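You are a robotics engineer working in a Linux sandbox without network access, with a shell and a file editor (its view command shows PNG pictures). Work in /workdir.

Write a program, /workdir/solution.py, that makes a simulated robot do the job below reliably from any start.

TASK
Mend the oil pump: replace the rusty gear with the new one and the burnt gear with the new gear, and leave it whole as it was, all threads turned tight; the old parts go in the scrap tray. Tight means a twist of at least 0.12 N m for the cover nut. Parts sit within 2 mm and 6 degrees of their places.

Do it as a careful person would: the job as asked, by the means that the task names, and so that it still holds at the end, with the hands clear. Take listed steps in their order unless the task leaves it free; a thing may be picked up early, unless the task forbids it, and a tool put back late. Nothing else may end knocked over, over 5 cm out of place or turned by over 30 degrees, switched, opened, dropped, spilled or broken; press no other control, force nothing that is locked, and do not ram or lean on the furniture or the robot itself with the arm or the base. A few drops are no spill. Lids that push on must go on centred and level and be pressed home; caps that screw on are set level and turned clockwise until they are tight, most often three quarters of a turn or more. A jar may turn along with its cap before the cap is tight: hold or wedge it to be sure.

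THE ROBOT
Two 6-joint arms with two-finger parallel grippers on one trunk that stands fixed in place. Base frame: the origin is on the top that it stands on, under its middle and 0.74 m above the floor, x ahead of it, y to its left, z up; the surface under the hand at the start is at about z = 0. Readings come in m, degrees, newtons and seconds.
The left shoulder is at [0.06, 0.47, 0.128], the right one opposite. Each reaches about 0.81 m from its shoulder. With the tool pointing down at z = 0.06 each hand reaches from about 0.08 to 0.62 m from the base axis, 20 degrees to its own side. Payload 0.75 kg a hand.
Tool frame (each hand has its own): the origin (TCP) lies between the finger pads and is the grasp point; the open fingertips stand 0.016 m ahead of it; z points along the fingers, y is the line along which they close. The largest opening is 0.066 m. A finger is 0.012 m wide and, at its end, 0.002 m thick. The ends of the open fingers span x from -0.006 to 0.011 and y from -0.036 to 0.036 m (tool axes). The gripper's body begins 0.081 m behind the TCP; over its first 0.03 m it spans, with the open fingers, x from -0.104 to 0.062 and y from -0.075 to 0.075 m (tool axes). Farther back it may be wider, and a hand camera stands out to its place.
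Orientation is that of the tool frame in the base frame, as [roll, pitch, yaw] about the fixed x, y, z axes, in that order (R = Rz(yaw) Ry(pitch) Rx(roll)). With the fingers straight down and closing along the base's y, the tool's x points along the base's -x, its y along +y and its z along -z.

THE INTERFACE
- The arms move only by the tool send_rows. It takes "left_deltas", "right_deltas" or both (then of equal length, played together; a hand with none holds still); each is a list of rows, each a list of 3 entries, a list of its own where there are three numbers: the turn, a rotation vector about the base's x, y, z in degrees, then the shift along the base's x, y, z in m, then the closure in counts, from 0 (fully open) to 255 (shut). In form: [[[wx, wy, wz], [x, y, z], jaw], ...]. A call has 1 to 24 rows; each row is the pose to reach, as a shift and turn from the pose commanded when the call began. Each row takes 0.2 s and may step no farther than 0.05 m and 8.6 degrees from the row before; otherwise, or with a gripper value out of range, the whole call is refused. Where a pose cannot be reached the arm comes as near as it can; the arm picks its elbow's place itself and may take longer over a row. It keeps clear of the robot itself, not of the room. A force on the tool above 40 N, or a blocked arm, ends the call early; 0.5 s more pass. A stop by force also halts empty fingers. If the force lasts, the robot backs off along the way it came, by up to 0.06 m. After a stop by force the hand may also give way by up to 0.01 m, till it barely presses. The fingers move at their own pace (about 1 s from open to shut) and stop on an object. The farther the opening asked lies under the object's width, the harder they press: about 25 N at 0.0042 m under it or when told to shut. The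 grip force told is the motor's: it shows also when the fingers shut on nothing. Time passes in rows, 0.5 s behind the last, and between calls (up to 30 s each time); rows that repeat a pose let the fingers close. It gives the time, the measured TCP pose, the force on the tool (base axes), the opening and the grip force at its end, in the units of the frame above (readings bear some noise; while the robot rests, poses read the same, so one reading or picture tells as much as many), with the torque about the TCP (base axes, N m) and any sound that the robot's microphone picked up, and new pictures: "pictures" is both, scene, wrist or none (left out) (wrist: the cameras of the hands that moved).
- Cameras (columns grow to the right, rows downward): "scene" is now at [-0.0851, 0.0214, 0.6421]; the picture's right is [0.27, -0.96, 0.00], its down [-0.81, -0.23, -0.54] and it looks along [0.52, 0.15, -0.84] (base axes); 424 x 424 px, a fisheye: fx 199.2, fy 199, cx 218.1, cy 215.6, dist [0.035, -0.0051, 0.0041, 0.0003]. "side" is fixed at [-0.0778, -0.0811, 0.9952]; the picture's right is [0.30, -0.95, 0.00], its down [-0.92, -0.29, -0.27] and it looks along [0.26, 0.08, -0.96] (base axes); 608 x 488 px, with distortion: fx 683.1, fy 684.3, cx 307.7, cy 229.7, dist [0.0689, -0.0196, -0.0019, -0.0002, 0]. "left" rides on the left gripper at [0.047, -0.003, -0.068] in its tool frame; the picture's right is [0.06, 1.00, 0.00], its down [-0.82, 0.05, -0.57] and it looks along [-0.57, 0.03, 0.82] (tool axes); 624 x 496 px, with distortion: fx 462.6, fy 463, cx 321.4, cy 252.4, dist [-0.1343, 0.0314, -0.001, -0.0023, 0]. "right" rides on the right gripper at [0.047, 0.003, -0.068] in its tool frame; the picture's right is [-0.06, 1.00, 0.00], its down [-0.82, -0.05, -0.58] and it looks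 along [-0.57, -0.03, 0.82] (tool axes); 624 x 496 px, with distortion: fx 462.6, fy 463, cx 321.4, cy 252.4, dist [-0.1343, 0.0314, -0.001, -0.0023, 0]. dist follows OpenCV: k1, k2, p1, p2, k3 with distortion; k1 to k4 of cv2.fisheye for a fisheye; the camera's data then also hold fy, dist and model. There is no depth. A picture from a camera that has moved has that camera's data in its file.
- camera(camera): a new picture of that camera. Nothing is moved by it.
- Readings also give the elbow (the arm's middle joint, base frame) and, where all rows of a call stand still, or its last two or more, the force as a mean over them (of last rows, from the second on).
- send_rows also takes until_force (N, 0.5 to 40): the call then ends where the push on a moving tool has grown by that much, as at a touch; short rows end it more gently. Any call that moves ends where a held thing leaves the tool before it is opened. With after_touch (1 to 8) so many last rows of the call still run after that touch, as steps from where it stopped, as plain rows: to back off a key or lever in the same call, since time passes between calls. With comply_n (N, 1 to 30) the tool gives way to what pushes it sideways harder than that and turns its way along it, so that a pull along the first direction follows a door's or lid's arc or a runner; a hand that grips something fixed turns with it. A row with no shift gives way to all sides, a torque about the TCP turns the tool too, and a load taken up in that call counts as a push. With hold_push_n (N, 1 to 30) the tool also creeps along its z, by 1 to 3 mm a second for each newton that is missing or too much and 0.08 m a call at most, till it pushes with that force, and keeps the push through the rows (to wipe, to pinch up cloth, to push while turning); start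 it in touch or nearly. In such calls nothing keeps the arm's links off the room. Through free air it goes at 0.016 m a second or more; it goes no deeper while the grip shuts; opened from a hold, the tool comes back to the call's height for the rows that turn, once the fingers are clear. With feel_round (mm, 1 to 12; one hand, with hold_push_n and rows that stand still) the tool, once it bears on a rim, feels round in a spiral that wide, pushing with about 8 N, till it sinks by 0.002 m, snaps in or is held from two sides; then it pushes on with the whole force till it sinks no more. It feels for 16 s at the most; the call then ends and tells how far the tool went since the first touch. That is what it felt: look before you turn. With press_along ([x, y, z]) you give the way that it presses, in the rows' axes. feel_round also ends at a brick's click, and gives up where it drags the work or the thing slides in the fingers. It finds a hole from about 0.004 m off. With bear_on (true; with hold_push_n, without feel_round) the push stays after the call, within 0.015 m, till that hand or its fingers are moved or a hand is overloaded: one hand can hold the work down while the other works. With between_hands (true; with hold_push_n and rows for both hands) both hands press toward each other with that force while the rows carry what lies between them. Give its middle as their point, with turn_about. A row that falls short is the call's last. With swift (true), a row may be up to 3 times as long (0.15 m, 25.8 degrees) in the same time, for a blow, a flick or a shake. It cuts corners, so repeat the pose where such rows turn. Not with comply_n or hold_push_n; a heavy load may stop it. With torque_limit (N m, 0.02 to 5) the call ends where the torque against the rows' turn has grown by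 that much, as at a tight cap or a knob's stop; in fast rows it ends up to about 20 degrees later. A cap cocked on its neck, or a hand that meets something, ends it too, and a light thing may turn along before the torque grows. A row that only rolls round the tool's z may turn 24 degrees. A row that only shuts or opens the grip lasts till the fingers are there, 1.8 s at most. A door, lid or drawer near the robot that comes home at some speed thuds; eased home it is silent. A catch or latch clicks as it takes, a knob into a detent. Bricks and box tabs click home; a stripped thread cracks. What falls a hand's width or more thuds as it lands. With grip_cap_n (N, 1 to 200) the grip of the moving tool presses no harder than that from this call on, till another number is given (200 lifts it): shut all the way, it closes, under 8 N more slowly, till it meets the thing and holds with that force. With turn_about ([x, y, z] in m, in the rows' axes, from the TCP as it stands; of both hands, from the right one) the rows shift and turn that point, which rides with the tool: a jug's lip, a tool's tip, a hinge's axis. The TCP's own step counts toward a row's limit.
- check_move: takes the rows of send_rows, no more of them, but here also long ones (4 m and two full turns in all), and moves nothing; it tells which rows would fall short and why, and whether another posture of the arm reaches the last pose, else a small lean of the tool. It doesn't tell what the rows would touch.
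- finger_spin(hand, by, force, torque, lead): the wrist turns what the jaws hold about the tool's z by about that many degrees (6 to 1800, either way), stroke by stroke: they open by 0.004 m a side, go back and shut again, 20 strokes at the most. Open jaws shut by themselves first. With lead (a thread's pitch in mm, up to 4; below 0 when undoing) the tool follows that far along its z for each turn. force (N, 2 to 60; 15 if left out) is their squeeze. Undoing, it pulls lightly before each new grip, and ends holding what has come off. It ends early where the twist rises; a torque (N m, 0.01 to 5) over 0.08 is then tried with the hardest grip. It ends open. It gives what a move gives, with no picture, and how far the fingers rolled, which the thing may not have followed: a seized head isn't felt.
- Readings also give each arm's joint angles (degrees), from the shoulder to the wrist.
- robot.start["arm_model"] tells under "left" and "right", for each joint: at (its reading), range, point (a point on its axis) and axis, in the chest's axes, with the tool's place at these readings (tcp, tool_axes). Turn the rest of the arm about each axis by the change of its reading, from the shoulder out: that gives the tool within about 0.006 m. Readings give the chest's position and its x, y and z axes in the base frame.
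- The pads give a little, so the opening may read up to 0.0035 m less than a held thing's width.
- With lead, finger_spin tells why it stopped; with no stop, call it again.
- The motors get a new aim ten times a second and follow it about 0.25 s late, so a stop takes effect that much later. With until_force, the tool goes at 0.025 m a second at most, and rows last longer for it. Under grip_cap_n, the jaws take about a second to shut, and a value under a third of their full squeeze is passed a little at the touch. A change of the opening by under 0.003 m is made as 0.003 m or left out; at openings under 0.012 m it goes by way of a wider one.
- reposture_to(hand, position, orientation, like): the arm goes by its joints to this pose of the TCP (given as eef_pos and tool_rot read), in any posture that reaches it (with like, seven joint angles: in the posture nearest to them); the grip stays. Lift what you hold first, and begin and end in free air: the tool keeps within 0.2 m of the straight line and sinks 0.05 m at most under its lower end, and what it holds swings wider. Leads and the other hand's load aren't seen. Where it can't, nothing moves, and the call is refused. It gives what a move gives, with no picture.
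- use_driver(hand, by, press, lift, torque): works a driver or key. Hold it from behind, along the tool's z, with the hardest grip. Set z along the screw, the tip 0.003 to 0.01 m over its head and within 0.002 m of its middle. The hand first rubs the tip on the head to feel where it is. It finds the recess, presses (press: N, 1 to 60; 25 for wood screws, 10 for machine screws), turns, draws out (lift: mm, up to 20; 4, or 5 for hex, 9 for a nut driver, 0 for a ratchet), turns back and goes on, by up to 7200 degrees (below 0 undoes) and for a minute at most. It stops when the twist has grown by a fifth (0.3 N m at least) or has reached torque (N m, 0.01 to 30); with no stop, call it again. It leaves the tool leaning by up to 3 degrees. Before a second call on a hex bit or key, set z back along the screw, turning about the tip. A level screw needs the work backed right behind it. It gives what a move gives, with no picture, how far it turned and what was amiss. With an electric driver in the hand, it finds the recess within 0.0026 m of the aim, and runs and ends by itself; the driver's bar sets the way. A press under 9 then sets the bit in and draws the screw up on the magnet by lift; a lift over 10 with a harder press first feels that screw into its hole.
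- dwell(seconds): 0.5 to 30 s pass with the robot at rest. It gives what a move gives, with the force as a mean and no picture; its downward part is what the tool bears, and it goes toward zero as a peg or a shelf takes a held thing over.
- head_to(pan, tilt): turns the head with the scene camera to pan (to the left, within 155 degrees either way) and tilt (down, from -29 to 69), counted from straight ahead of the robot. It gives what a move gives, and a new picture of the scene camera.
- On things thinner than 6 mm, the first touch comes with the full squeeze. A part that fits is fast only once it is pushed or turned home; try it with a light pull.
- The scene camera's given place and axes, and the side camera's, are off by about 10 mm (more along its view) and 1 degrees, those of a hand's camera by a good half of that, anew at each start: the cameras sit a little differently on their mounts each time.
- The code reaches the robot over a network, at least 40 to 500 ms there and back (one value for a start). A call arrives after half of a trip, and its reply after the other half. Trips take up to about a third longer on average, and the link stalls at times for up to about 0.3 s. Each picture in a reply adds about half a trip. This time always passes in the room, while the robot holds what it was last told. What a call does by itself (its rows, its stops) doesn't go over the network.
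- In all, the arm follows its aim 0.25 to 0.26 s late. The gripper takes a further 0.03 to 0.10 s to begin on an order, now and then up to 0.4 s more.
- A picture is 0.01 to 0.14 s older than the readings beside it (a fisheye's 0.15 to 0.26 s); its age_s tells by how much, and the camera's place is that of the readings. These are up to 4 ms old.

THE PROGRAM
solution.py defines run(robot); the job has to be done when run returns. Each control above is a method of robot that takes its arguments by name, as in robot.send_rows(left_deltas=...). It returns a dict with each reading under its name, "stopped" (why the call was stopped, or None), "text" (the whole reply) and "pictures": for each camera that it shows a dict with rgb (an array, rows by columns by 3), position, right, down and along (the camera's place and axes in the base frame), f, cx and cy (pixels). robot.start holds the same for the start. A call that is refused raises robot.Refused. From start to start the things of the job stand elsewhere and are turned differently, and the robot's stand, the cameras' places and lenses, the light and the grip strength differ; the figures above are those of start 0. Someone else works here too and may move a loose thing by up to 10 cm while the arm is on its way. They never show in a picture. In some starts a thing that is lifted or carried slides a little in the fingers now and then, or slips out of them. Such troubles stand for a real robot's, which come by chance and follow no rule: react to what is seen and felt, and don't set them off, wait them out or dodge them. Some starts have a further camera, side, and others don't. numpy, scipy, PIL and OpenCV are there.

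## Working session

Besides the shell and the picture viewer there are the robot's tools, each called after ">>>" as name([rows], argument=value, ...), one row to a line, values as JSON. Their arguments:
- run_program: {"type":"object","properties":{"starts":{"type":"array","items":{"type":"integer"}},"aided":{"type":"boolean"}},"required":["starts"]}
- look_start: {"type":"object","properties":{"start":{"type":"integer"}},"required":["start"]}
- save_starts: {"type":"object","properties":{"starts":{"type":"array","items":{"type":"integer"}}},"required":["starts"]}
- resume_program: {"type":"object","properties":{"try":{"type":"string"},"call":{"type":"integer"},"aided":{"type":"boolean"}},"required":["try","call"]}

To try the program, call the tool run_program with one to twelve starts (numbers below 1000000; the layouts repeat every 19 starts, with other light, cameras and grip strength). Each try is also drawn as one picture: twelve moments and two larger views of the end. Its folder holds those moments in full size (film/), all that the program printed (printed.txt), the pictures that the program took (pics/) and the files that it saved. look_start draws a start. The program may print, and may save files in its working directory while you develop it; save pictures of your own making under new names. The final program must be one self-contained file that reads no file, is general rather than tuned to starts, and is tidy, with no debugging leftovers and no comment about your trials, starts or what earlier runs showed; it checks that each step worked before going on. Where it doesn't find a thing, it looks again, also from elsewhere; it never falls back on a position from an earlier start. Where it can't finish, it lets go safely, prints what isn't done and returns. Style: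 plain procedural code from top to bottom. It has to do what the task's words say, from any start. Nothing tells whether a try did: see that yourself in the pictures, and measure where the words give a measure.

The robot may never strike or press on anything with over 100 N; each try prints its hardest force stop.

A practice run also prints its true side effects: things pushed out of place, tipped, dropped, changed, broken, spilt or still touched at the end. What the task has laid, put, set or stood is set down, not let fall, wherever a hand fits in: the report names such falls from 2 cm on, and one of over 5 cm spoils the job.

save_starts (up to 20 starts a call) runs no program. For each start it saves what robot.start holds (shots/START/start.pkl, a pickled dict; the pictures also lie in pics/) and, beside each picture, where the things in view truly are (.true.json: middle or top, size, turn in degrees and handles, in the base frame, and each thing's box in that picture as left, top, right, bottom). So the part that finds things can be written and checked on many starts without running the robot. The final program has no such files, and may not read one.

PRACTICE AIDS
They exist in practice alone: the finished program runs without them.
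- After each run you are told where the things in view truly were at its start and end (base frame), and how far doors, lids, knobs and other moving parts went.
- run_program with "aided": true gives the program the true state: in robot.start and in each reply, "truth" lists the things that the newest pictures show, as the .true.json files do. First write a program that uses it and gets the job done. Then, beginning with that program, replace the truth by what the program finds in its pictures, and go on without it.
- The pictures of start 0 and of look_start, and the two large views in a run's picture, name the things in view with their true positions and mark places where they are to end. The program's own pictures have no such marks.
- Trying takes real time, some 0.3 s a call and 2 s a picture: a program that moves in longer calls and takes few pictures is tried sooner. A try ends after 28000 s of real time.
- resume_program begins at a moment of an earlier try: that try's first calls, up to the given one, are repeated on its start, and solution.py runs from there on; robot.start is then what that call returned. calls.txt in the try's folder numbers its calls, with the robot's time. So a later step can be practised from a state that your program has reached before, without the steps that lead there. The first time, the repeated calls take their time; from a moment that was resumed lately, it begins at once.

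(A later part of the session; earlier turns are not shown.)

```bash
cd /workdir && cat src/10_base.py src/20_arm.py
```

```text
"""Mends the oil pump with the right arm, guided by its hand camera."""
import heapq
import itertools

import cv2
import numpy as np
from scipy.optimize import least_squares
from scipy.sparse.csgraph import dijkstra
from scipy.spatial import ConvexHull
from scipy.spatial.transform import Rotation

MM = 0.001
DEG = np.pi / 180
X, Y, Z = np.eye(3)
DOWN = np.diag([-1.0, 1.0, -1.0])


class Stuck(Exception):
    """A step that could not be done."""


# ---------------------------------------------------------------- poses

def unit(v):
    return v / np.maximum(np.linalg.norm(v, axis=-1, keepdims=True), 1e-12)


def turn(vector):
    return cv2.Rodrigues(np.asarray(vector, float))[0]


def turn_of(matrix):
    return Rotation.from_matrix(matrix).as_rotvec()


def pose(position=(0, 0, 0), axes=np.eye(3)):
    result = np.eye(4)
    result[:3, :3], result[:3, 3] = axes, position
    return result


def flat_pose(x, y, z=0.0, yaw=0.0):
    return pose((x, y, z), turn(yaw * Z))


def inverse(frame):
    return pose(-frame[:3, :3].T @ frame[:3, 3], frame[:3, :3].T)


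def apply(frame, points):
    return np.asarray(points) @ frame[:3, :3].T + frame[:3, 3]


def nudged(frame, change):
    """The frame shifted by change[:3] and turned about its own origin by change[3:]."""
    return pose(frame[:3, 3] + change[:3], turn(change[3:]) @ frame[:3, :3])


def shifted(frame, shift):
    return pose(frame[:3, 3] + shift, frame[:3, :3])


def difference(frame, origin):
    return np.r_[frame[:3, 3] - origin[:3, 3], turn_of(frame[:3, :3] @ origin[:3, :3].T)]


def yaw_of(frame):
    return np.arctan2(frame[1, 0], frame[0, 0])


def tilt_of(frame):
    return np.arccos(np.clip(frame[2, 2], -1, 1))


def wrap(angle, period=2 * np.pi):
    return (angle + period / 2) % period - period / 2


def hand_pose(position, yaw, lean=0.0):
    """Fingers down; the camera looks toward yaw, and lean swings the fingers that way."""
    return pose(position, turn(yaw * Z) @ turn(-lean * Y) @ DOWN)


def hand_yaw(tool):
    return np.arctan2(-tool[0, 1], tool[1, 1])


def heading(yaw):
    return np.array([np.cos(yaw), np.sin(yaw), 0.0])


# ---------------------------------------------------------------- the arm

JOINTS = [0, 1, 3, 4, 5, 6]
BAND = np.array([0.18, 0.85, 0.45, 0.40, 0.45, 0.28]) * DEG     # how far a joint may trail its aim
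DRAG = np.array([0.12, 0.65, 0.30, 0.25, 0.30, 0.18]) * DEG     # how far it trails after a long move
DRAG_AT_ONCE = np.array([0.08, 0.60, 0.10, 0.0, 0.0, 0.05]) * DEG   # and after a very short one
LEAST = np.array([0.04, 0.08, 0.10, 0.15, 0.15, 0.20]) * DEG    # the least correction worth trying
SAG = np.array([0.0, -1.0, -0.45, 0.0, 0.0, 0.0]) * DEG         # command minus reading, at rest
FULL_GAP = 66 * MM
TIP, WRIST = 16 * MM, 204 * MM                                  # ahead of and behind the TCP


def make_arm(robot, hand):
    start = robot.start
    model, chest = start["arm_model"][hand], np.array(start["chest position"])
    arm = dict(robot=robot, hand=hand, asked=FULL_GAP, rest=SAG, offsets=np.zeros(6), rise=0.0, load=NO_LOAD,
               room=robot_solids(), mat=np.ones(3), pump_sights=[], finger_sights=[],
               zero=np.radians(model["at"])[JOINTS], limits=np.radians(model["range"])[JOINTS],
               points=np.array(model["point"])[JOINTS] + chest, axes=unit(np.array(model["axis"])[JOINTS]),
               tool=pose(model["tcp"] + chest, Rotation.from_matrix(np.transpose(model["tool_axes"])).as_matrix()))
    take_reading(arm, start)
    arm["aim"] = arm["q"] + SAG
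    arm["mount"] = arm["told_mount"] = inverse(read_pose(arm)) @ camera_pose(start["pictures"][hand])
    return arm


def camera_pose(picture):
    axes = np.transpose([picture["right"], picture["down"], picture["along"]])
    return pose(picture["position"], Rotation.from_matrix(axes).as_matrix())


def read_pose(arm):
    reply, hand = arm["reply"], arm["hand"]
    return pose(reply[hand + "_eef_pos"], Rotation.from_euler("xyz", reply[hand + "_tool_rot"], True).as_matrix())


def take_reading(arm, reply):
    arm["reply"] = reply
    arm["q"] = solve(arm, read_pose(arm), np.radians(reply[arm["hand"] + "_joint angles"])[JOINTS])
    arm["gap"] = reply[arm["hand"] + "_finger_gap"]


def chain(arm, q):
    """The tool's pose at these joint angles, and its Jacobian."""
    frame, axes, points = np.eye(4), [], []
    for axis, point, angle in zip(arm["axes"], arm["points"], q - arm["zero"]):
        axes.append(frame[:3, :3] @ axis)
        points.append(apply(frame, point))
        step = turn(axis * angle)
        frame = frame @ pose(point - step @ point, step)
    frame = frame @ arm["tool"]
    return frame, np.vstack([np.cross(axes, frame[:3, 3] - points).T, np.transpose(axes)])


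def solve(arm, goal, q):
    for _ in range(60):
        frame, jacobian = chain(arm, q)
        miss = difference(goal, frame)
        if np.abs(miss).max() < 1e-6:
            break
        step = np.linalg.solve(jacobian.T @ jacobian + 1e-6 * np.eye(6), jacobian.T @ miss)
        q = q + step * min(1.0, 0.3 / max(np.abs(step).max(), 1e-9))
    return q


def tool_at(arm, q=None):
    """Where the tool truly is at these joint readings."""
    return shifted(chain(arm, (arm["q"] if q is None else q) + arm["offsets"])[0], arm["rise"] * Z)


def joints_near(arm, goal, q):
    return solve(arm, shifted(goal, -arm["rise"] * Z), q + arm["offsets"]) - arm["offsets"]


def within_limits(arm, q):
    return (q > arm["limits"][:, 0] + 4 * DEG).all() and (q < arm["limits"][:, 1] - 4 * DEG).all() and q[4] > 18 * DEG


def joints_for(arm, goal):
    """The right arm's joint readings, elbow up and wrist bent, at a pose of the tool; None if it is out of reach."""
    wrist = goal[:3, 3] - WRIST * goal[:3, 2]
    out = wrist - arm["points"][1]
    if not 0.16 < np.linalg.norm(out) < 0.598:
        return None
    bearing = np.arctan2(out[1], out[0])
    q = joints_near(arm, hand_pose(wrist - WRIST * Z, bearing), np.r_[bearing, 20 * DEG, 90 * DEG, 0, 70 * DEG, 0])
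    q = np.r_[(q + arm["offsets"])[:3], 0, 0, 0]
    straight, jacobian = chain(arm, q)
    axes = np.c_[jacobian[3:, 3:5], np.cross(jacobian[3:, 3], jacobian[3:, 4])]
    q[3:] = Rotation.from_matrix(axes.T @ goal[:3, :3] @ straight[:3, :3].T @ axes).as_euler("XYX")
    q = joints_near(arm, goal, q - arm["offsets"])
    reached = np.abs(difference(tool_at(arm, q), goal)).max() < 1e-4
    return q if reached and within_limits(arm, q) and abs(q[3]) < 110 * DEG else None


def rows_for(arm, aims, gaps):
    """The rows that lead from the present aim through these aims and openings."""
    origin, rows, swing = chain(arm, arm["aim"])[0], [], np.zeros(3)
    for aim, gap in zip(aims, gaps):
        change = difference(chain(arm, aim)[0], origin)
        swing = min(change[3:], change[3:] - 2 * np.pi * unit(change[3:]), key=lambda way: np.linalg.norm(way - swing))
        rows.append([np.degrees(swing).tolist(), change[:3].tolist(), round(255 * (1 - gap / FULL_GAP))])
    return {arm["hand"] + "_deltas": rows}


def send(arm, aims, gaps=None, **options):
    """Plays joint aims, each with its opening, with more rows between far ones; False if the arm stopped or fell short."""
    steps = []
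    for begin, end, gap in zip([arm["aim"], *aims], aims, gaps or [arm["asked"]] * len(aims)):
        change = difference(chain(arm, end)[0], chain(arm, begin)[0])
        limit = 22 * DEG if np.abs(end - begin)[:5].max() < 1e-9 else 7.5 * DEG
        count = int(max(np.linalg.norm(change[:3]) / 0.044, np.linalg.norm(change[3:]) / limit,
                        np.abs(end - begin).max() / 22 / DEG)) + 1
        steps += [(begin + (end - begin) * (k + 1) / count, min(gap, FULL_GAP)) for k in range(count)]
    for first in range(0, len(steps), 24):
        batch = steps[first:first + 24]
        take_reading(arm, arm["robot"].send_rows(**rows_for(arm, *zip(*batch)), **options))
        arm["aim"], arm["asked"] = batch[-1]
        if arm["reply"]["stopped"] or "out of reach" in arm["reply"]["text"]:
            arm["aim"] = arm["q"] if arm["reply"]["stopped"] else idle(arm)
            trace("TEXT halted", arm["reply"]["text"][-300:])
            return False
    return True


def move(arm, aims):
    """Plays aims in free air, and learns from the lag where the middle of each joint's dead band lies."""
    before = arm["q"]
    if not send(arm, aims):
        raise Stuck(arm["reply"]["stopped"] or "the arm fell short of a pose")
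    lag, travel = arm["aim"] - arm["q"], arm["q"] - before
    if (np.abs(lag - arm["rest"]) > BAND + 0.7 * DEG).any(): trace("  LAG", (lag - arm["rest"]) / DEG, arm["reply"][arm["hand"] + "_ft_force"])
    rest = np.where(np.abs(travel) > 1.5 * DEG, 0.4 * arm["rest"] + 0.6 * (lag - np.sign(travel) * DRAG), arm["rest"])
    arm["rest"] = np.clip(rest, lag - BAND, lag + BAND)


def idle(arm):
    """The aims in the middle of the joints' dead bands, at which the hand neither pushes nor creeps."""
    return arm["q"] + arm["rest"]


def slack(arm):
    return arm["aim"] - idle(arm)


def relax(arm):
    send(arm, [idle(arm)])


def aim_for(arm, q):
    """The aim that takes the joints from where they are to q, across their dead bands."""
    miss = q - arm["q"]
    drag = np.sign(miss) * np.minimum(DRAG, DRAG_AT_ONCE + 0.25 * np.abs(miss))
    aim = q + arm["rest"] + drag
    aim = np.where((arm["aim"] - aim) * miss > 0, np.where(np.abs(slack(arm)) < 1.01 * BAND, arm["aim"] + miss, aim), aim)
    return np.where(np.abs(miss) > LEAST, aim, idle(arm))


def line(arm, begin, end):
    """Joint steps that take the TCP along a straight line."""
    start, goal = tool_at(arm, begin)[:3, 3], tool_at(arm, end)[:3, 3]
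    count = int(max(np.linalg.norm(goal - start) / 0.03, np.abs(end - begin).max() / (6.5 * DEG))) + 1
    steps = []
    for share in np.arange(1, count + 1) / count:
        q = begin + share * (end - begin)
        on_line = joints_near(arm, pose(start + share * (goal - start), tool_at(arm, q)[:3, :3]), q)
        steps.append(on_line if np.abs(on_line - q).max() < 0.8 else q)
    return steps


def follow(arm, end):
    lag = aim_for(arm, end) - end
    move(arm, [q + lag for q in line(arm, arm["q"], end)])


def glide(arm, goal):
    """Moves the tool on a straight line through free air, to a pose not far off."""
    end = joints_near(arm, goal, arm["q"])
    if np.abs(difference(tool_at(arm, end), goal)).max() > 1e-3:
        raise Stuck("a place is out of reach")
    follow(arm, end)


def miss_at(arm, goal, point):
    """How far a point of the tool's frame is from where it would be at the goal."""
    return apply(goal, point) - apply(tool_at(arm), point)


def settle(arm, goal, within=1.5 * MM, tries=6):
    """Brings the tool onto a pose close by in a few corrections of all joints."""
    q = joints_near(arm, goal, arm["q"])
    for _ in range(tries):
        if np.linalg.norm(miss_at(arm, goal, TIP * Z)) < within and np.abs(q - arm["q"]).max() < 0.3 * DEG + within / 0.3:
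            break
        move(arm, [aim_for(arm, q)])


def go(arm, goal, within=1.5 * MM):
    glide(arm, goal)
    settle(arm, goal, within)


def pinpoint(arm, goal, point, within=0.45 * MM):
    """Trims the place of a point of the tool with the waist, the shoulder and the wrist.

    The wrist cannot make small steps, so it swings away and comes back from the same side each time."""
    trimmed, wrist = [0, 1, 4], None
    for attempt in range(30):
        miss = miss_at(arm, goal, point)
        if np.hypot(*miss[:2]) < within * (1 + attempt / 30) and abs(miss[2]) < 1 * MM:
            break
        frame, jacobian = chain(arm, arm["q"] + arm["offsets"])
        levers = (jacobian[:3] + np.cross(jacobian[3:].T, frame[:3, :3] @ point).T)[:, trimmed]
        need = np.linalg.solve(levers, miss)
        worth = np.abs(need) * np.linalg.norm(levers, axis=0) > [0.55 * within, 0.8 * MM, 0.7 * within]
        aim = arm["aim"].copy()
        for joint, change in zip(trimmed[:2], need * worth):
            way = np.sign(change)
            aim[joint] += 0.8 * change + way * max(DRAG_AT_ONCE[joint] - way * slack(arm)[joint], 0)
        if worth[2]:
            wrist = arm["q"][4] + need[2] + arm["rest"][4] + DRAG[4] if wrist is None else wrist + 0.6 * need[2]
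            aim[4] = wrist
        move(arm, [aim - 1.1 * DEG * np.eye(6)[4]] * (2 * int(worth[2])) + [aim])
    relax(arm)


def sink(arm, depth):
    """Lowers the tool with the shoulder alone, which leaves the other joints where they were trimmed."""
    angle = -depth / chain(arm, arm["q"] + arm["offsets"])[1][2, 1]
    change = np.eye(6)[1] * (angle + np.sign(angle) * DRAG[1] - slack(arm)[1])
    send(arm, [arm["aim"] + 0.5 * change, arm["aim"] + change])


def dive(arm, goal, height, point):
    """Brings a point of the tool exactly onto its place at the goal: trimmed at this height, then lowered."""
    q = joints_near(arm, goal, arm["q"])
    q[1] += height / chain(arm, q + arm["offsets"])[1][2, 1]
    above = tool_at(arm, q)
    go(arm, shifted(above, 8 * MM * Z))
    settle(arm, above)
    pinpoint(arm, above, point)
    sink(arm, -miss_at(arm, goal, point)[2])


def lower(arm, goal, beyond=9 * MM):
    """Lowers the tool onto a pose in short steps until it bears on something; gives how far above the pose that was."""
    for height in np.arange(-miss_at(arm, goal, np.zeros(3))[2] - 3 * MM, -beyond, -3 * MM):
        free = send(arm, [aim_for(arm, joints_near(arm, shifted(goal, height * Z), arm["q"]))])
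        trace("   lower", height * 1e3, miss_at(arm, goal, TIP * Z) * 1e3, arm["reply"]["right_ft_force"])
        if not free or -miss_at(arm, goal, np.zeros(3))[2] > height + 4.5 * MM:
            break
    relax(arm)
    return -miss_at(arm, goal, np.zeros(3))[2]


def lift(arm, guided, height):
    """Raises the tool straight up by a height, the guided part of it in short steps."""
    start = tool_at(arm)
    for rise in np.arange(4 * MM, guided, 4 * MM):
        move(arm, [aim_for(arm, joints_near(arm, shifted(start, rise * Z), arm["q"]))])
        if rise - (tool_at(arm)[2, 3] - start[2, 3]) > 14 * MM:
            relax(arm)
            raise Stuck("something holds the part down")
    glide(arm, shifted(start, height * Z))


def rolled(aim, angle):
    """An aim with the hand turned about its own axis, counter-clockwise as seen from behind it."""
    return aim - np.eye(6)[5] * angle


def twist(arm):
    """The torque against a clockwise turn of the hand about its own axis."""
    return -read_pose(arm)[:3, 2] @ arm["reply"][arm["hand"] + "_moment"]


def set_gap(arm, gap):
    """Lets the arm relax, then opens or shuts the fingers."""
    send(arm, [idle(arm)] * 4, [arm["asked"]] * 2 + [gap] * 2)
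```

```bash
cd /workdir && cat src/30_vision.py src/40_shapes.py src/45_room.py
```

```text
# ---------------------------------------------------------------- pictures

def project(view, points):
    """Pixels of points of the world."""
    local = apply(inverse(view["pose"]), points)
    k = view["dist"]
    if view["model"] == "fisheye":
        off = np.maximum(np.hypot(local[..., 0], local[..., 1]), 1e-9)
        angle = np.arctan2(off, local[..., 2])
        scale = angle * np.polyval([k[3], k[2], k[1], k[0], 1], angle ** 2) / off
        u, v = local[..., 0] * scale, local[..., 1] * scale
    else:
        depth = np.maximum(local[..., 2], 0.7 * np.hypot(local[..., 0], local[..., 1]) + 1e-6)
        x, y = local[..., 0] / depth, local[..., 1] / depth
        r = x * x + y * y
        scale = 1 + r * (k[0] + r * (k[1] + r * k[4]))
        u = x * scale + 2 * k[2] * x * y + k[3] * (r + 2 * x * x)
        v = y * scale + k[2] * (r + 2 * y * y) + 2 * k[3] * x * y
    return np.stack([view["f"] * u + view["cx"], view["fy"] * v + view["cy"]], -1)


def rays(view, pixels):
    matrix = np.array([[view["f"], 0, view["cx"]], [0, view["fy"], view["cy"]], [0, 0, 1.0]])
    undistort = cv2.fisheye.undistortPoints if view["model"] == "fisheye" else cv2.undistortPoints
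    flat = undistort(np.array(pixels, float).reshape(-1, 1, 2), matrix, np.array(view["dist"], float)).reshape(-1, 2)
    return np.c_[flat, np.ones(len(flat))] @ view["pose"][:3, :3].T


def on_level(view, pixels, height):
    """The points at this height that these pixels show."""
    ways, eye = rays(view, pixels), view["pose"][:3, 3]
    return eye + ways * ((height - eye[2]) / np.minimum(ways[:, 2:], -0.05))


def sample(image, pixels):
    pixels = np.asarray(pixels, np.float32)
    return cv2.remap(image, pixels[..., 0], pixels[..., 1], cv2.INTER_LINEAR, borderMode=cv2.BORDER_REPLICATE)


def make_view(picture, frame, mat=(1, 1, 1)):
    """A picture with its camera's pose and its layers; mat is the colour that the layer "warm" takes as neutral."""
    smooth = cv2.GaussianBlur(picture["rgb"].astype(np.float32), (0, 0), 0.7)
    red, green, blue = cv2.split(smooth)
    layers = dict(red=red, blue=blue, grey=(red + green + blue) / 3, white=smooth.min(2),
                  warm=red / np.float32(mat[0]) - blue / np.float32(mat[2]))
    return dict(picture, pose=frame, smooth=smooth, mat=np.float32(mat), layers=layers, hidden=np.zeros(red.shape, np.uint8))


def look(arm):
    """A picture of the hand camera, with its true pose and with the fingers masked."""
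    send(arm, [arm["aim"]], pictures="wrist")
    return place_view(arm, dict(arm["reply"]["pictures"][arm["hand"]], q=arm["q"], gap=arm["gap"]))


def place_view(arm, picture):
    tool = tool_at(arm, picture["q"])
    view = dict(make_view(picture, tool @ arm["mount"], arm["mat"]), tool=tool)
    for side in (-1, 1):
        tip, heel, inner, outer = finger_corners(view["gap"], side)
        bend = tip + 1.3 * (outer - tip)
        corners = project(view, apply(view["tool"], [bend, tip, heel, inner]))
        edge = corners[0, 0] + 700 * side
        low = corners[2] + 3 * (corners[3] - corners[2])
        outline = np.vstack([[edge, corners[0, 1] - 45], corners[:3], low, [edge, low[1]]]).astype(np.int32)
        cv2.fillPoly(view["hidden"], [outline], 1)
        cv2.polylines(view["hidden"], [outline], True, 1, 12)
    return view


def cover_up(view, mask, points, margin=4):
    """Adds the outline of a convex thing to a mask."""
    hull = cv2.convexHull(project(view, points).astype(np.int32))
    cv2.fillConvexPoly(mask, hull, 1)
    if margin:
        cv2.polylines(mask, [hull], True, 1, 2 * margin)
    return mask


def in_sight(view, points, mask):
    pixels = project(view, points)
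    seen = ((pixels > 4) & (pixels < np.array(mask.shape[::-1]) - 5)).all(1)
    column, row = pixels[seen].round().astype(int).T
    seen[seen] = mask[row, column] == 0
    return seen


# ---------------------------------------------------------------- fitting shapes to the edges in pictures
# A shape is a function of the eye's place in the thing's frame. It gives groups of edge points, each with its
# direction (the thing lies to the left), the layer that shows it, the sign of the step in that layer from
# outside to inside (0 for either) and the convex solids that may hide it.

def ring(centre, radius, height, count=24, phase=0.0):
    angles = phase + np.arange(count) * 2 * np.pi / count
    return np.c_[centre[0] + radius * np.cos(angles), centre[1] + radius * np.sin(angles), np.full(count, height)]


def box(centre, half_x, half_y, height):
    return np.array([[centre[0] + a * half_x, centre[1] + b * half_y, height]
                     for a, b in ((1, 1), (-1, 1), (-1, -1), (1, -1))])


def post(centre, radius, low, high):
    return np.vstack([ring(centre, radius, low, 12), ring(centre, radius, high, 12)])


def along(corners, spacing, closed=True):
    """Points and directions along the sides of a polygon."""
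    points, ways = [], []
    for a, b in zip(corners if closed else corners[:-1], np.roll(corners, -1, 0)):
        count = max(1, int(np.linalg.norm(b - a) / spacing))
        points.append(a + (0.05 + 0.9 * (np.arange(count)[:, None] + 0.5) / count) * (b - a))
        ways.append(np.tile(unit(b - a), (count, 1)))
    return np.vstack(points), np.vstack(ways)


def around(centre, radius, height, count=24):
    return ring(centre, radius, height, count), ring((0, 0), 1, 0, count, np.pi / 2)


def facing(edge, eye, sign, least=0.0):
    """The part of a level edge whose wall faces the eye (sign 1) or is turned from it (sign -1)."""
    points, ways = edge
    keep = sign * (np.cross(ways, Z) * unit(eye - points)).sum(1) > least
    return points[keep], ways[keep]


def edges(edge, layer, sign, behind=()):
    return dict(points=edge[0], ways=edge[1], layer=layer, sign=sign, behind=behind)


def edge_profiles(view, shape, frame, span):
    """For each visible edge point: the point, its pixel, its normal and the contrast across it at each offset."""
    offsets = np.arange(-span - 1, span + 1.01, 0.5)
    found, masks = [], {}
    for group in shape(apply(inverse(frame), view["pose"][:3, 3])):
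        if id(group["behind"]) not in masks:
            mask = view["hidden"].copy()
            for solid in group["behind"]:
                cover_up(view, mask, apply(frame, solid))
            masks[id(group["behind"])] = mask
        seen = in_sight(view, apply(frame, group["points"]), masks[id(group["behind"])])
        if not seen.any():
            continue
        points = group["points"][seen]
        pixels = project(view, apply(frame, points))
        ways = unit(project(view, apply(frame, points + 1e-4 * group["ways"][seen])) - pixels)
        normals = np.c_[-ways[:, 1], ways[:, 0]]
        spots = pixels[:, None] + offsets[None, :, None] * normals[:, None]
        values = sum(sample(view["layers"][group["layer"]], spots + k * ways[:, None]) for k in (-1.5, 0, 1.5)) / 3
        light = sample(view["layers"]["grey"], spots).mean(1, keepdims=True) + 15
        steps = (values[:, :-4] - values[:, 4:]) / light
        found.append((points, pixels, normals, steps * group["sign"] if group["sign"] else np.abs(steps)))
    if not found:
        return np.zeros((0, 3)), np.zeros((0, 2)), np.zeros((0, 2)), np.zeros((0, len(offsets) - 4))
    return [np.concatenate(part) for part in zip(*found)]


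def edge_matches(view, shape, frame, span):
    """Edge points, the pixels where the picture shows them, their normals, and how many were looked for."""
    points, pixels, normals, steps = edge_profiles(view, shape, frame, span)
    offsets = np.arange(-span, span + 0.01, 0.5)[1:-1]
    middle = steps[:, 1:-1]
    peaks = (middle >= steps[:, :-2]) & (middle > steps[:, 2:]) & (middle > 0.04)
    scores = np.where(peaks, np.abs(middle) ** 0.7 * np.exp(-0.8 * (offsets / span) ** 2), 0)
    keep = np.flatnonzero(scores.max(1, initial=0) > 0)
    best = scores[keep].argmax(1)
    a, b, c = (steps[keep, best + k] for k in range(3))
    shift = offsets[best] + 0.25 * (a - c) / np.minimum(a - 2 * b + c, -1e-6)
    return points[keep], pixels[keep] + shift[:, None] * normals[keep], normals[keep], len(points)


def slide(view, shape, frame, span):
    """The shift across the line of sight, of up to span pixels, that best lays the shape on the picture."""
    points, _, normals, steps = edge_profiles(view, shape, frame, span)
    if len(points) < 8:
        return np.zeros(3)
    steps = cv2.dilate(np.clip(steps, 0, 0.25).astype(np.float32), np.ones((1, 7)))
    steps = cv2.blur(steps, (5, 1))
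    grid = np.mgrid[-span:span + 1, -span:span + 1].reshape(2, -1).T
    grid = grid[np.hypot(*grid.T) <= span]
    columns = np.clip((2 * (grid @ normals.T + span)).round().astype(int), 0, steps.shape[1] - 1)
    best = grid[steps[np.arange(len(points)), columns].sum(1).argmax()]
    depth = apply(inverse(view["pose"]) @ frame, points)[:, 2].mean()
    return view["pose"][:3, :2] @ best * depth / view["f"]


def fit(views, shape, guess, spread, spans=(8, 5, 3, 3), start=None, glow=1e-3):
    """The pose of a thing from its edges. spread: how far off the guess may be, in the thing's own axes;
    glow: by how many pixels the picture may show its outline grown or shrunk.

    Gives the pose, the share and number of edge points that it explains, and the fit's information matrix."""
    frame, grown = guess if start is None else start, 0.0
    spread = np.maximum(np.r_[spread, glow], 1e-6)
    share, count, information = 0.0, 0, np.zeros((7, 7))
    for span in spans:
        matches = [edge_matches(view, shape, frame, span) for view in views]
        if sum(len(match[0]) for match in matches) < 6:
            return dict(pose=frame, share=0.0, count=0, information=np.zeros((6, 6)))

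        def misses(trial):
            return grown + np.concatenate([((project(view, apply(trial, points)) - pixels) * normals).sum(1)
                                           for view, (points, pixels, normals, _) in zip(views, matches)])

        for _ in range(4):
            miss = misses(frame)
            slopes = np.transpose([misses(frame @ nudged(np.eye(4), 1e-6 * d)) - miss for d in np.eye(6)]) / 1e-6
            slopes = np.c_[slopes, np.ones(len(miss))]
            weights = 1 / (1 + (miss / max(span / 4, 1.0)) ** 2) ** 2
            information = slopes.T @ (slopes * weights[:, None])
            strayed = np.r_[difference(inverse(guess) @ frame, np.eye(4)), grown]
            step = np.linalg.solve(information + np.diag(spread ** -2), slopes.T @ (weights * miss) + strayed / spread ** 2)
            frame, grown = frame @ nudged(np.eye(4), -step[:6]), grown - step[6]
        count = int((np.abs(misses(frame)) < 1.2).sum())
        share = count / sum(match[3] for match in matches)
    return dict(pose=frame, share=share, count=count, information=information[:6, :6], grown=grown)


# ---------------------------------------------------------------- the shapes of the things
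# The pump's frame stands on the bench under the middle of its plate, with x toward the single stud.

STUDS = np.array([[-30, 47], [-30, -47], [42, 0]]) * MM
PLATE_TOP = 9.6 * MM
COVER_FOOT, COVER_TOP, BOSS_TOP = 48 * MM, 56 * MM, 73 * MM
NUT_HEIGHT, NUT_CORNER, NUT_FLANGE, NUT_BORE = 13 * MM, 8.18 * MM, 8.85 * MM, 4.28 * MM
COVER_HOLE, STUD_TOP = 4.8 * MM, 65 * MM
GEAR_UNDER, GEAR_FACE, GEAR_TOP, GEAR_TIP, SHAFT, TOOTH = 12 * MM, 32 * MM, 52 * MM, 21 * MM, 6 * MM, 36 * DEG
GEAR_FOOT, GEAR_APART = 16 * MM, 36.4 * MM
BOLTS = [((57.9, 72.9), -39), ((57.9, -72.9), -1), ((-57.9, 72.9), 1), ((-57.9, -72.9), -19)]
HALF_OUTLINE = np.array([[49.6, 7.1], [20.6, 38.4], [11.2, 44.6], [-27.6, 57.1], [-37.4, 54.4], [-40.8, 47]]) * MM
OUTLINE = np.c_[np.vstack([HALF_OUTLINE, HALF_OUTLINE[::-1] * [1, -1]]), np.zeros(12)]
PORTS = np.vstack([box((-46 * MM, 0), 8 * MM, 12 * MM, z) for z in (15 * MM, 40 * MM)])
LEAFLET_FACE = np.array([[0, 210, 0], [0, -210, 0], [124, -210, 265], [124, 210, 265]]) * MM
LEAFLET = np.vstack([LEAFLET_FACE, LEAFLET_FACE[:2] + 193 * MM * X])


def finger_corners(gap, side):
    """In the tool's frame: both corners of a fingertip, a point on its inner edge and one on its outer edge."""
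    corners = np.array([[8.8, 0.0, 16.17], [-1.42, -0.14, 15.83], [-18.16, 4.6, -30], [13.6, 13.35, -10]]) * MM
    return (corners + gap / 2 * Y) * [1, side, 1]


def finger_shape(gap):
    groups = []
    for side in (-1, 1):
        tip, heel, inner, outer = finger_corners(gap, side)
        points, ways = along(np.array([outer, tip, heel, inner]), 1.5 * MM, closed=False)
        groups.append(edges((points, side * ways), "grey", -1))
    return lambda eye: groups


def plate_edges(eye):
    behind = [np.vstack([1.04 * OUTLINE + z * Z for z in (PLATE_TOP, COVER_TOP)]), PORTS,
              np.vstack([post(stud, NUT_FLANGE, COVER_TOP, BOSS_TOP) for stud in STUDS])]
    groups = [edges(facing(along(box((0, 0), 69.57 * MM, 84.57 * MM, PLATE_TOP), 5 * MM), eye, -1), "blue", -1, behind),
              edges(along(box((-61.96 * MM, 0), 5.68 * MM, 30.16 * MM, PLATE_TOP), 3 * MM), "red", 1, behind)]
    for centre, phase in BOLTS:
        head = ring(np.array(centre) * MM, 7.13 * MM, 14.83 * MM, 6, phase * DEG)
        groups.append(edges(along(head, 2.3 * MM), "red", 1, behind))
    return groups


def cover_edges(eye):
    behind = [post(stud, NUT_FLANGE, COVER_TOP, COVER_TOP + NUT_HEIGHT) for stud in STUDS]
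    behind.append(np.vstack([box((0, 0), 12 * MM, 30 * MM, z) for z in (COVER_TOP, BOSS_TOP)]))
    return [edges(facing(along(OUTLINE + COVER_TOP * Z, 3.5 * MM), eye, -1, 0.1), "red", 1, behind)]


def closed_pump_shape(eye):
    bores = [edges(around(stud, NUT_BORE, COVER_TOP + NUT_HEIGHT, 16), "grey", -1) for stud in STUDS]
    return plate_edges(eye) + cover_edges(eye) + bores


def cover_shape(eye):
    """The cover alone, with its frame in the middle of its underside."""
    top = (COVER_TOP - COVER_FOOT) * Z
    behind = [np.vstack([box((0, 0), 12 * MM, 30 * MM, z - COVER_FOOT) for z in (COVER_TOP, BOSS_TOP)])]
    holes = [edges(around(stud, COVER_HOLE, top[2], 20), "red", -1, behind) for stud in STUDS]
    return holes + [edges(facing(along(OUTLINE + top, 3 * MM), eye, -1, 0.1), "red", 1, behind),
                    edges(facing(along(OUTLINE, 3 * MM), eye, 1, 0.1), "red", 1, behind)]


def nut_shape(eye):
    """A nut, with its frame under its flange and x toward a corner."""
    corners = ring((0, 0), NUT_CORNER, NUT_HEIGHT, 6)
    return [edges(around((0, 0), NUT_BORE, NUT_HEIGHT, 24), "warm", -1),
            edges(facing(along(corners, 1 * MM), eye, -1, 0.03), "warm", 1),
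            edges(facing(along(corners, 1 * MM), eye, 1, 0.03), "red", 0),
            edges(facing(around((0, 0), NUT_FLANGE, 0, 48), eye, 1, 0.1), "warm", 1)]


def gear_outline(height):
    flank = np.array([[13.35, -2.1], [16.2, -2.6], [18.3, -2.35], [21.1, -0.95]]) * MM
    tooth = np.c_[np.vstack([flank, flank[::-1] * [1, -1]]), np.full(8, height)]
    return np.vstack([tooth @ turn(k * TOOTH * Z).T for k in range(10)])


def gear_shape(eye, layer="warm", sign=1):
    """A gear, with its frame under the short end of its shaft and x along a tooth."""
    if eye[2] > (GEAR_UNDER + GEAR_FACE) / 2:
        face, end, flip = GEAR_FACE, GEAR_TOP, 1
    else:
        face, end, flip = GEAR_UNDER, 0.0, -1
    points, ways = along(gear_outline(face), 1.3 * MM)
    rim = around((0, 0), SHAFT - 1.15 * MM, end, 20)
    return [edges((points, flip * ways), layer, sign, [post((0, 0), SHAFT - 0.5 * MM, face, end)]), edges(rim, "grey", 0)]


def leaflet_shape(eye):
    """The leaflet, with its frame in the middle of its front foot and x toward its back."""
    return [edges(along(LEAFLET_FACE, 12 * MM), "white", 1)]


# ---------------------------------------------------------------- keeping clear of things
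# The arm is a set of balls (x, y, z, radius); the room is a dict of convex solids.
# The robot's own guard keeps the arm's foot out of the guard balls, which ride on the commanded pose.

HAND_BALLS = np.array([[-2, -43, -105, 32], [-2, 0, -105, 34], [-2, 43, -105, 32], [-81, 0, -115, 32], [-48, 0, -118, 18],
                       [50, 0, -80, 14], [-5, 0, -160, 32], [0, 0, -204, 32]]) * MM
FINGER_BALLS = np.array([[1, 1, 13, 3], [6.5, 1, 13, 3], [-2, 5, 2, 5], [7, 5, 2, 5], [1, 7, -10, 11], [0, 12, -25, 16],
                         [0, 19, -45, 22], [2, 20, -65, 24]]) * MM
SHOULDER = np.array([0.06, -0.47, 0.0])
GUARD_BALLS = np.array([[-2.5, 33, -11, 134], [-2.5, -33, -11, 134], [27, 53, -38, 117], [27, -53, -38, 117]]) * MM
NO_LOAD = np.zeros((0, 4))
ROOMY, HOVER, MOST_LEAN = 10 * MM, 40 * MM, 45 * DEG


def solid(points, margin):
    return dict(points=points, planes=np.unique(ConvexHull(points).equations.round(5), axis=0), margin=margin)


def outside(thing, points):
    """How far points lie outside a solid, at the least."""
    return (points @ thing["planes"][:, :3].T + thing["planes"][:, 3]).max(-1)


def robot_solids():
    return {"pole foot": solid(post((0, 0), 54 * MM, 0, 60 * MM), 6 * MM),
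            "pole collar": solid(post((0, 0), 35 * MM, 0, 100 * MM), 6 * MM),
            "pole": solid(np.vstack([ring((-0.005, 0), 20 * MM, 0.08, 12), ring((-0.06, 0), 30 * MM, 0.55, 12)]), 10 * MM),
            "base plate": solid(post(SHOULDER, 107 * MM, 0, 12 * MM), 3 * MM),
            "base": solid(post(SHOULDER, 67 * MM, 0, 78 * MM), 5 * MM),
            "shoulder": solid(post(SHOULDER, 52 * MM, 0, 190 * MM), 8 * MM),
            "left base": solid(post(SHOULDER * [1, -1, 1], 107 * MM, 0, 190 * MM), 5 * MM)}


def clearances(arm, q, gap, load, ignore=()):
    """How much room the arm and a load have at these joint readings: above the bench and beyond each solid's margin."""
    tool, changes = tool_at(arm, q), q + arm["offsets"] - arm["zero"]
    fingers = FINGER_BALLS + [0, gap / 2, 0, 0]
    hand = np.vstack([fingers, fingers * [1, -1, 1, 1], HAND_BALLS, load])
    upper_arm = turn(arm["axes"][0] * changes[0]) @ turn(arm["axes"][1] * changes[1]) @ (arm["points"][2] - arm["points"][1])
    forearm = np.linspace(arm["points"][1] + upper_arm, apply(tool, -WRIST * Z), 7)
    centres, radii = np.r_[apply(tool, hand[:, :3]), forearm], np.r_[hand[:, 3], np.full(7, 32 * MM)]
    guards = apply(chain(arm, q + SAG)[0], GUARD_BALLS[:, :3]) - SHOULDER - 19 * MM * Z
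    found = [(centres[:, 2] - radii).min(), 0.4 * (np.linalg.norm(guards, axis=1) - GUARD_BALLS[:, 3]).min()]
    found += [(outside(thing, centres) - radii).min() - thing["margin"] for name, thing in arm["room"].items() if name not in ignore]
    return np.array(found)


def clearance(arm, q):
    return clearances(arm, q, arm["gap"], arm["load"]).min()


def room_at(arm, goal):
    """The clearance at a pose of the tool; far below zero where that is out of reach."""
    q = joints_for(arm, goal)
    return -1.0 if q is None else clearance(arm, q)


def crowding(arm, goal, gap, ignore):
    """A cost of a pose and of the way down to it, which grows with near things and with an awkward wrist."""
    cost = 0.0
    for height in (0, HOVER / 2, HOVER):
        q = joints_for(arm, shifted(goal, height * Z))
        room = -np.ones(1) if q is None else clearances(arm, q, gap, NO_LOAD, ignore)
        if room.min() < 0:
            return np.inf
        cost += np.square(np.maximum(1 - room / (25 * MM), 0)).sum()
        cost += 0.1 * q[3] ** 2 + 0.02 * q[5] ** 2 + max(40 * DEG - q[4], 0)
    return cost


def ranked(arm, options, gap, ignore):
    """Of pairs of a pose and its cost, the poses that have room, in the order of cost and crowding together."""
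    queue = sorted((cost, index, False) for index, (_, cost) in enumerate(options))
    while queue and queue[0][0] < np.inf:
        cost, index, complete = heapq.heappop(queue)
        if complete:
            yield options[index][0]
        else:
            heapq.heappush(queue, (cost + crowding(arm, options[index][0], gap, ignore), index, True))


def polar_pose(bearing, reach, height, swivel=0.0, lean=0.0):
    return hand_pose(SHOULDER + reach * heading(bearing * DEG) + height * Z, (bearing + swivel) * DEG, lean * DEG)


def route(arm, goal):
    """The joint readings at the corners of a free way to the goal; None if there is none."""
    begin, end, start = arm["q"], joints_for(arm, goal), tool_at(arm)
    if end is None:
        return None
    need = min(ROOMY, clearance(arm, begin) - 1 * MM, clearance(arm, end) - 1 * MM)

    def free(a, b):
        return all(within_limits(arm, q) and clearance(arm, q) >= need for q in line(arm, a, b))

    if free(begin, end):
        return [end]
    stops = [polar_pose(bearing, reach, height) for bearing in (0, 30, 55, 80) for reach in (0.2, 0.32) for height in (0.16, 0.24)]
    for here, there in ((start, goal), (goal, start)):
        for height in (0.03, 0.07, 0.13):
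            place = here[:3, 3] + height * Z
            stops += [pose(place, here[:3, :3]), pose(place, there[:3, :3]), hand_pose(place, hand_yaw(here))]
    corners = [q for q in (joints_for(arm, stop) for stop in stops) if q is not None and clearance(arm, q) >= need]
    corners = np.array([begin, end, *corners])
    costs = np.linalg.norm((corners[:, None] - corners[None]) * [1, 1, 1, 0.5, 0.5, 0.25], axis=2) + 0.15
    checked = set()
    while True:
        before = dijkstra(costs, indices=1, return_predecessors=True)[1]
        if before[0] < 0:
            return None
        way = [0]
        while way[-1] != 1:
            way.append(before[way[-1]])
        for a, b in zip(way, way[1:]):
            if (a, b) not in checked and not free(corners[a], corners[b]):
                costs[a, b] = costs[b, a] = np.inf
                break
            checked.add((a, b))
        else:
            return list(corners[way[1:]])


def permitted(arm, corners):
    """Whether the robot's own guard lets the arm pass along these corners."""
    way = np.vstack([line(arm, a, b) for a, b in zip([arm["q"], *corners], corners)])
    way = way[np.unique(np.linspace(0, len(way) - 1, 24).round().astype(int))]
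    text = arm["robot"].check_move(**rows_for(arm, way + arm["rest"], [arm["asked"]] * len(way)))["text"]
    if "every row" not in text: trace("CHECK", text[:200])
    return "robot's body" not in text


def try_travel(arm, goal, beyond=None):
    """Moves the tool to a pose round all that is in the way; False, and no move, if it can't get there or on to beyond."""
    corners = route(arm, goal) if room_at(arm, goal) >= 0 else None
    if corners is None or not permitted(arm, corners if beyond is None else [*corners, joints_near(arm, beyond, corners[-1])]):
        return False
    for q in corners:
        follow(arm, q)
    return True


def travel(arm, goal):
    if not try_travel(arm, goal):
        raise Stuck("there is no free way for the arm")


def approach(arm, options, gap, height, ignore=()):
    """Takes the tool to a height above the best of these poses that it can get to; gives that pose, or None."""
    for goal in itertools.islice(ranked(arm, options, gap, ignore), 20):
        if try_travel(arm, shifted(goal, height * Z), shifted(goal, 3 * MM * unit(SHOULDER - goal[:3, 3]))):
            return goal
    return None
```

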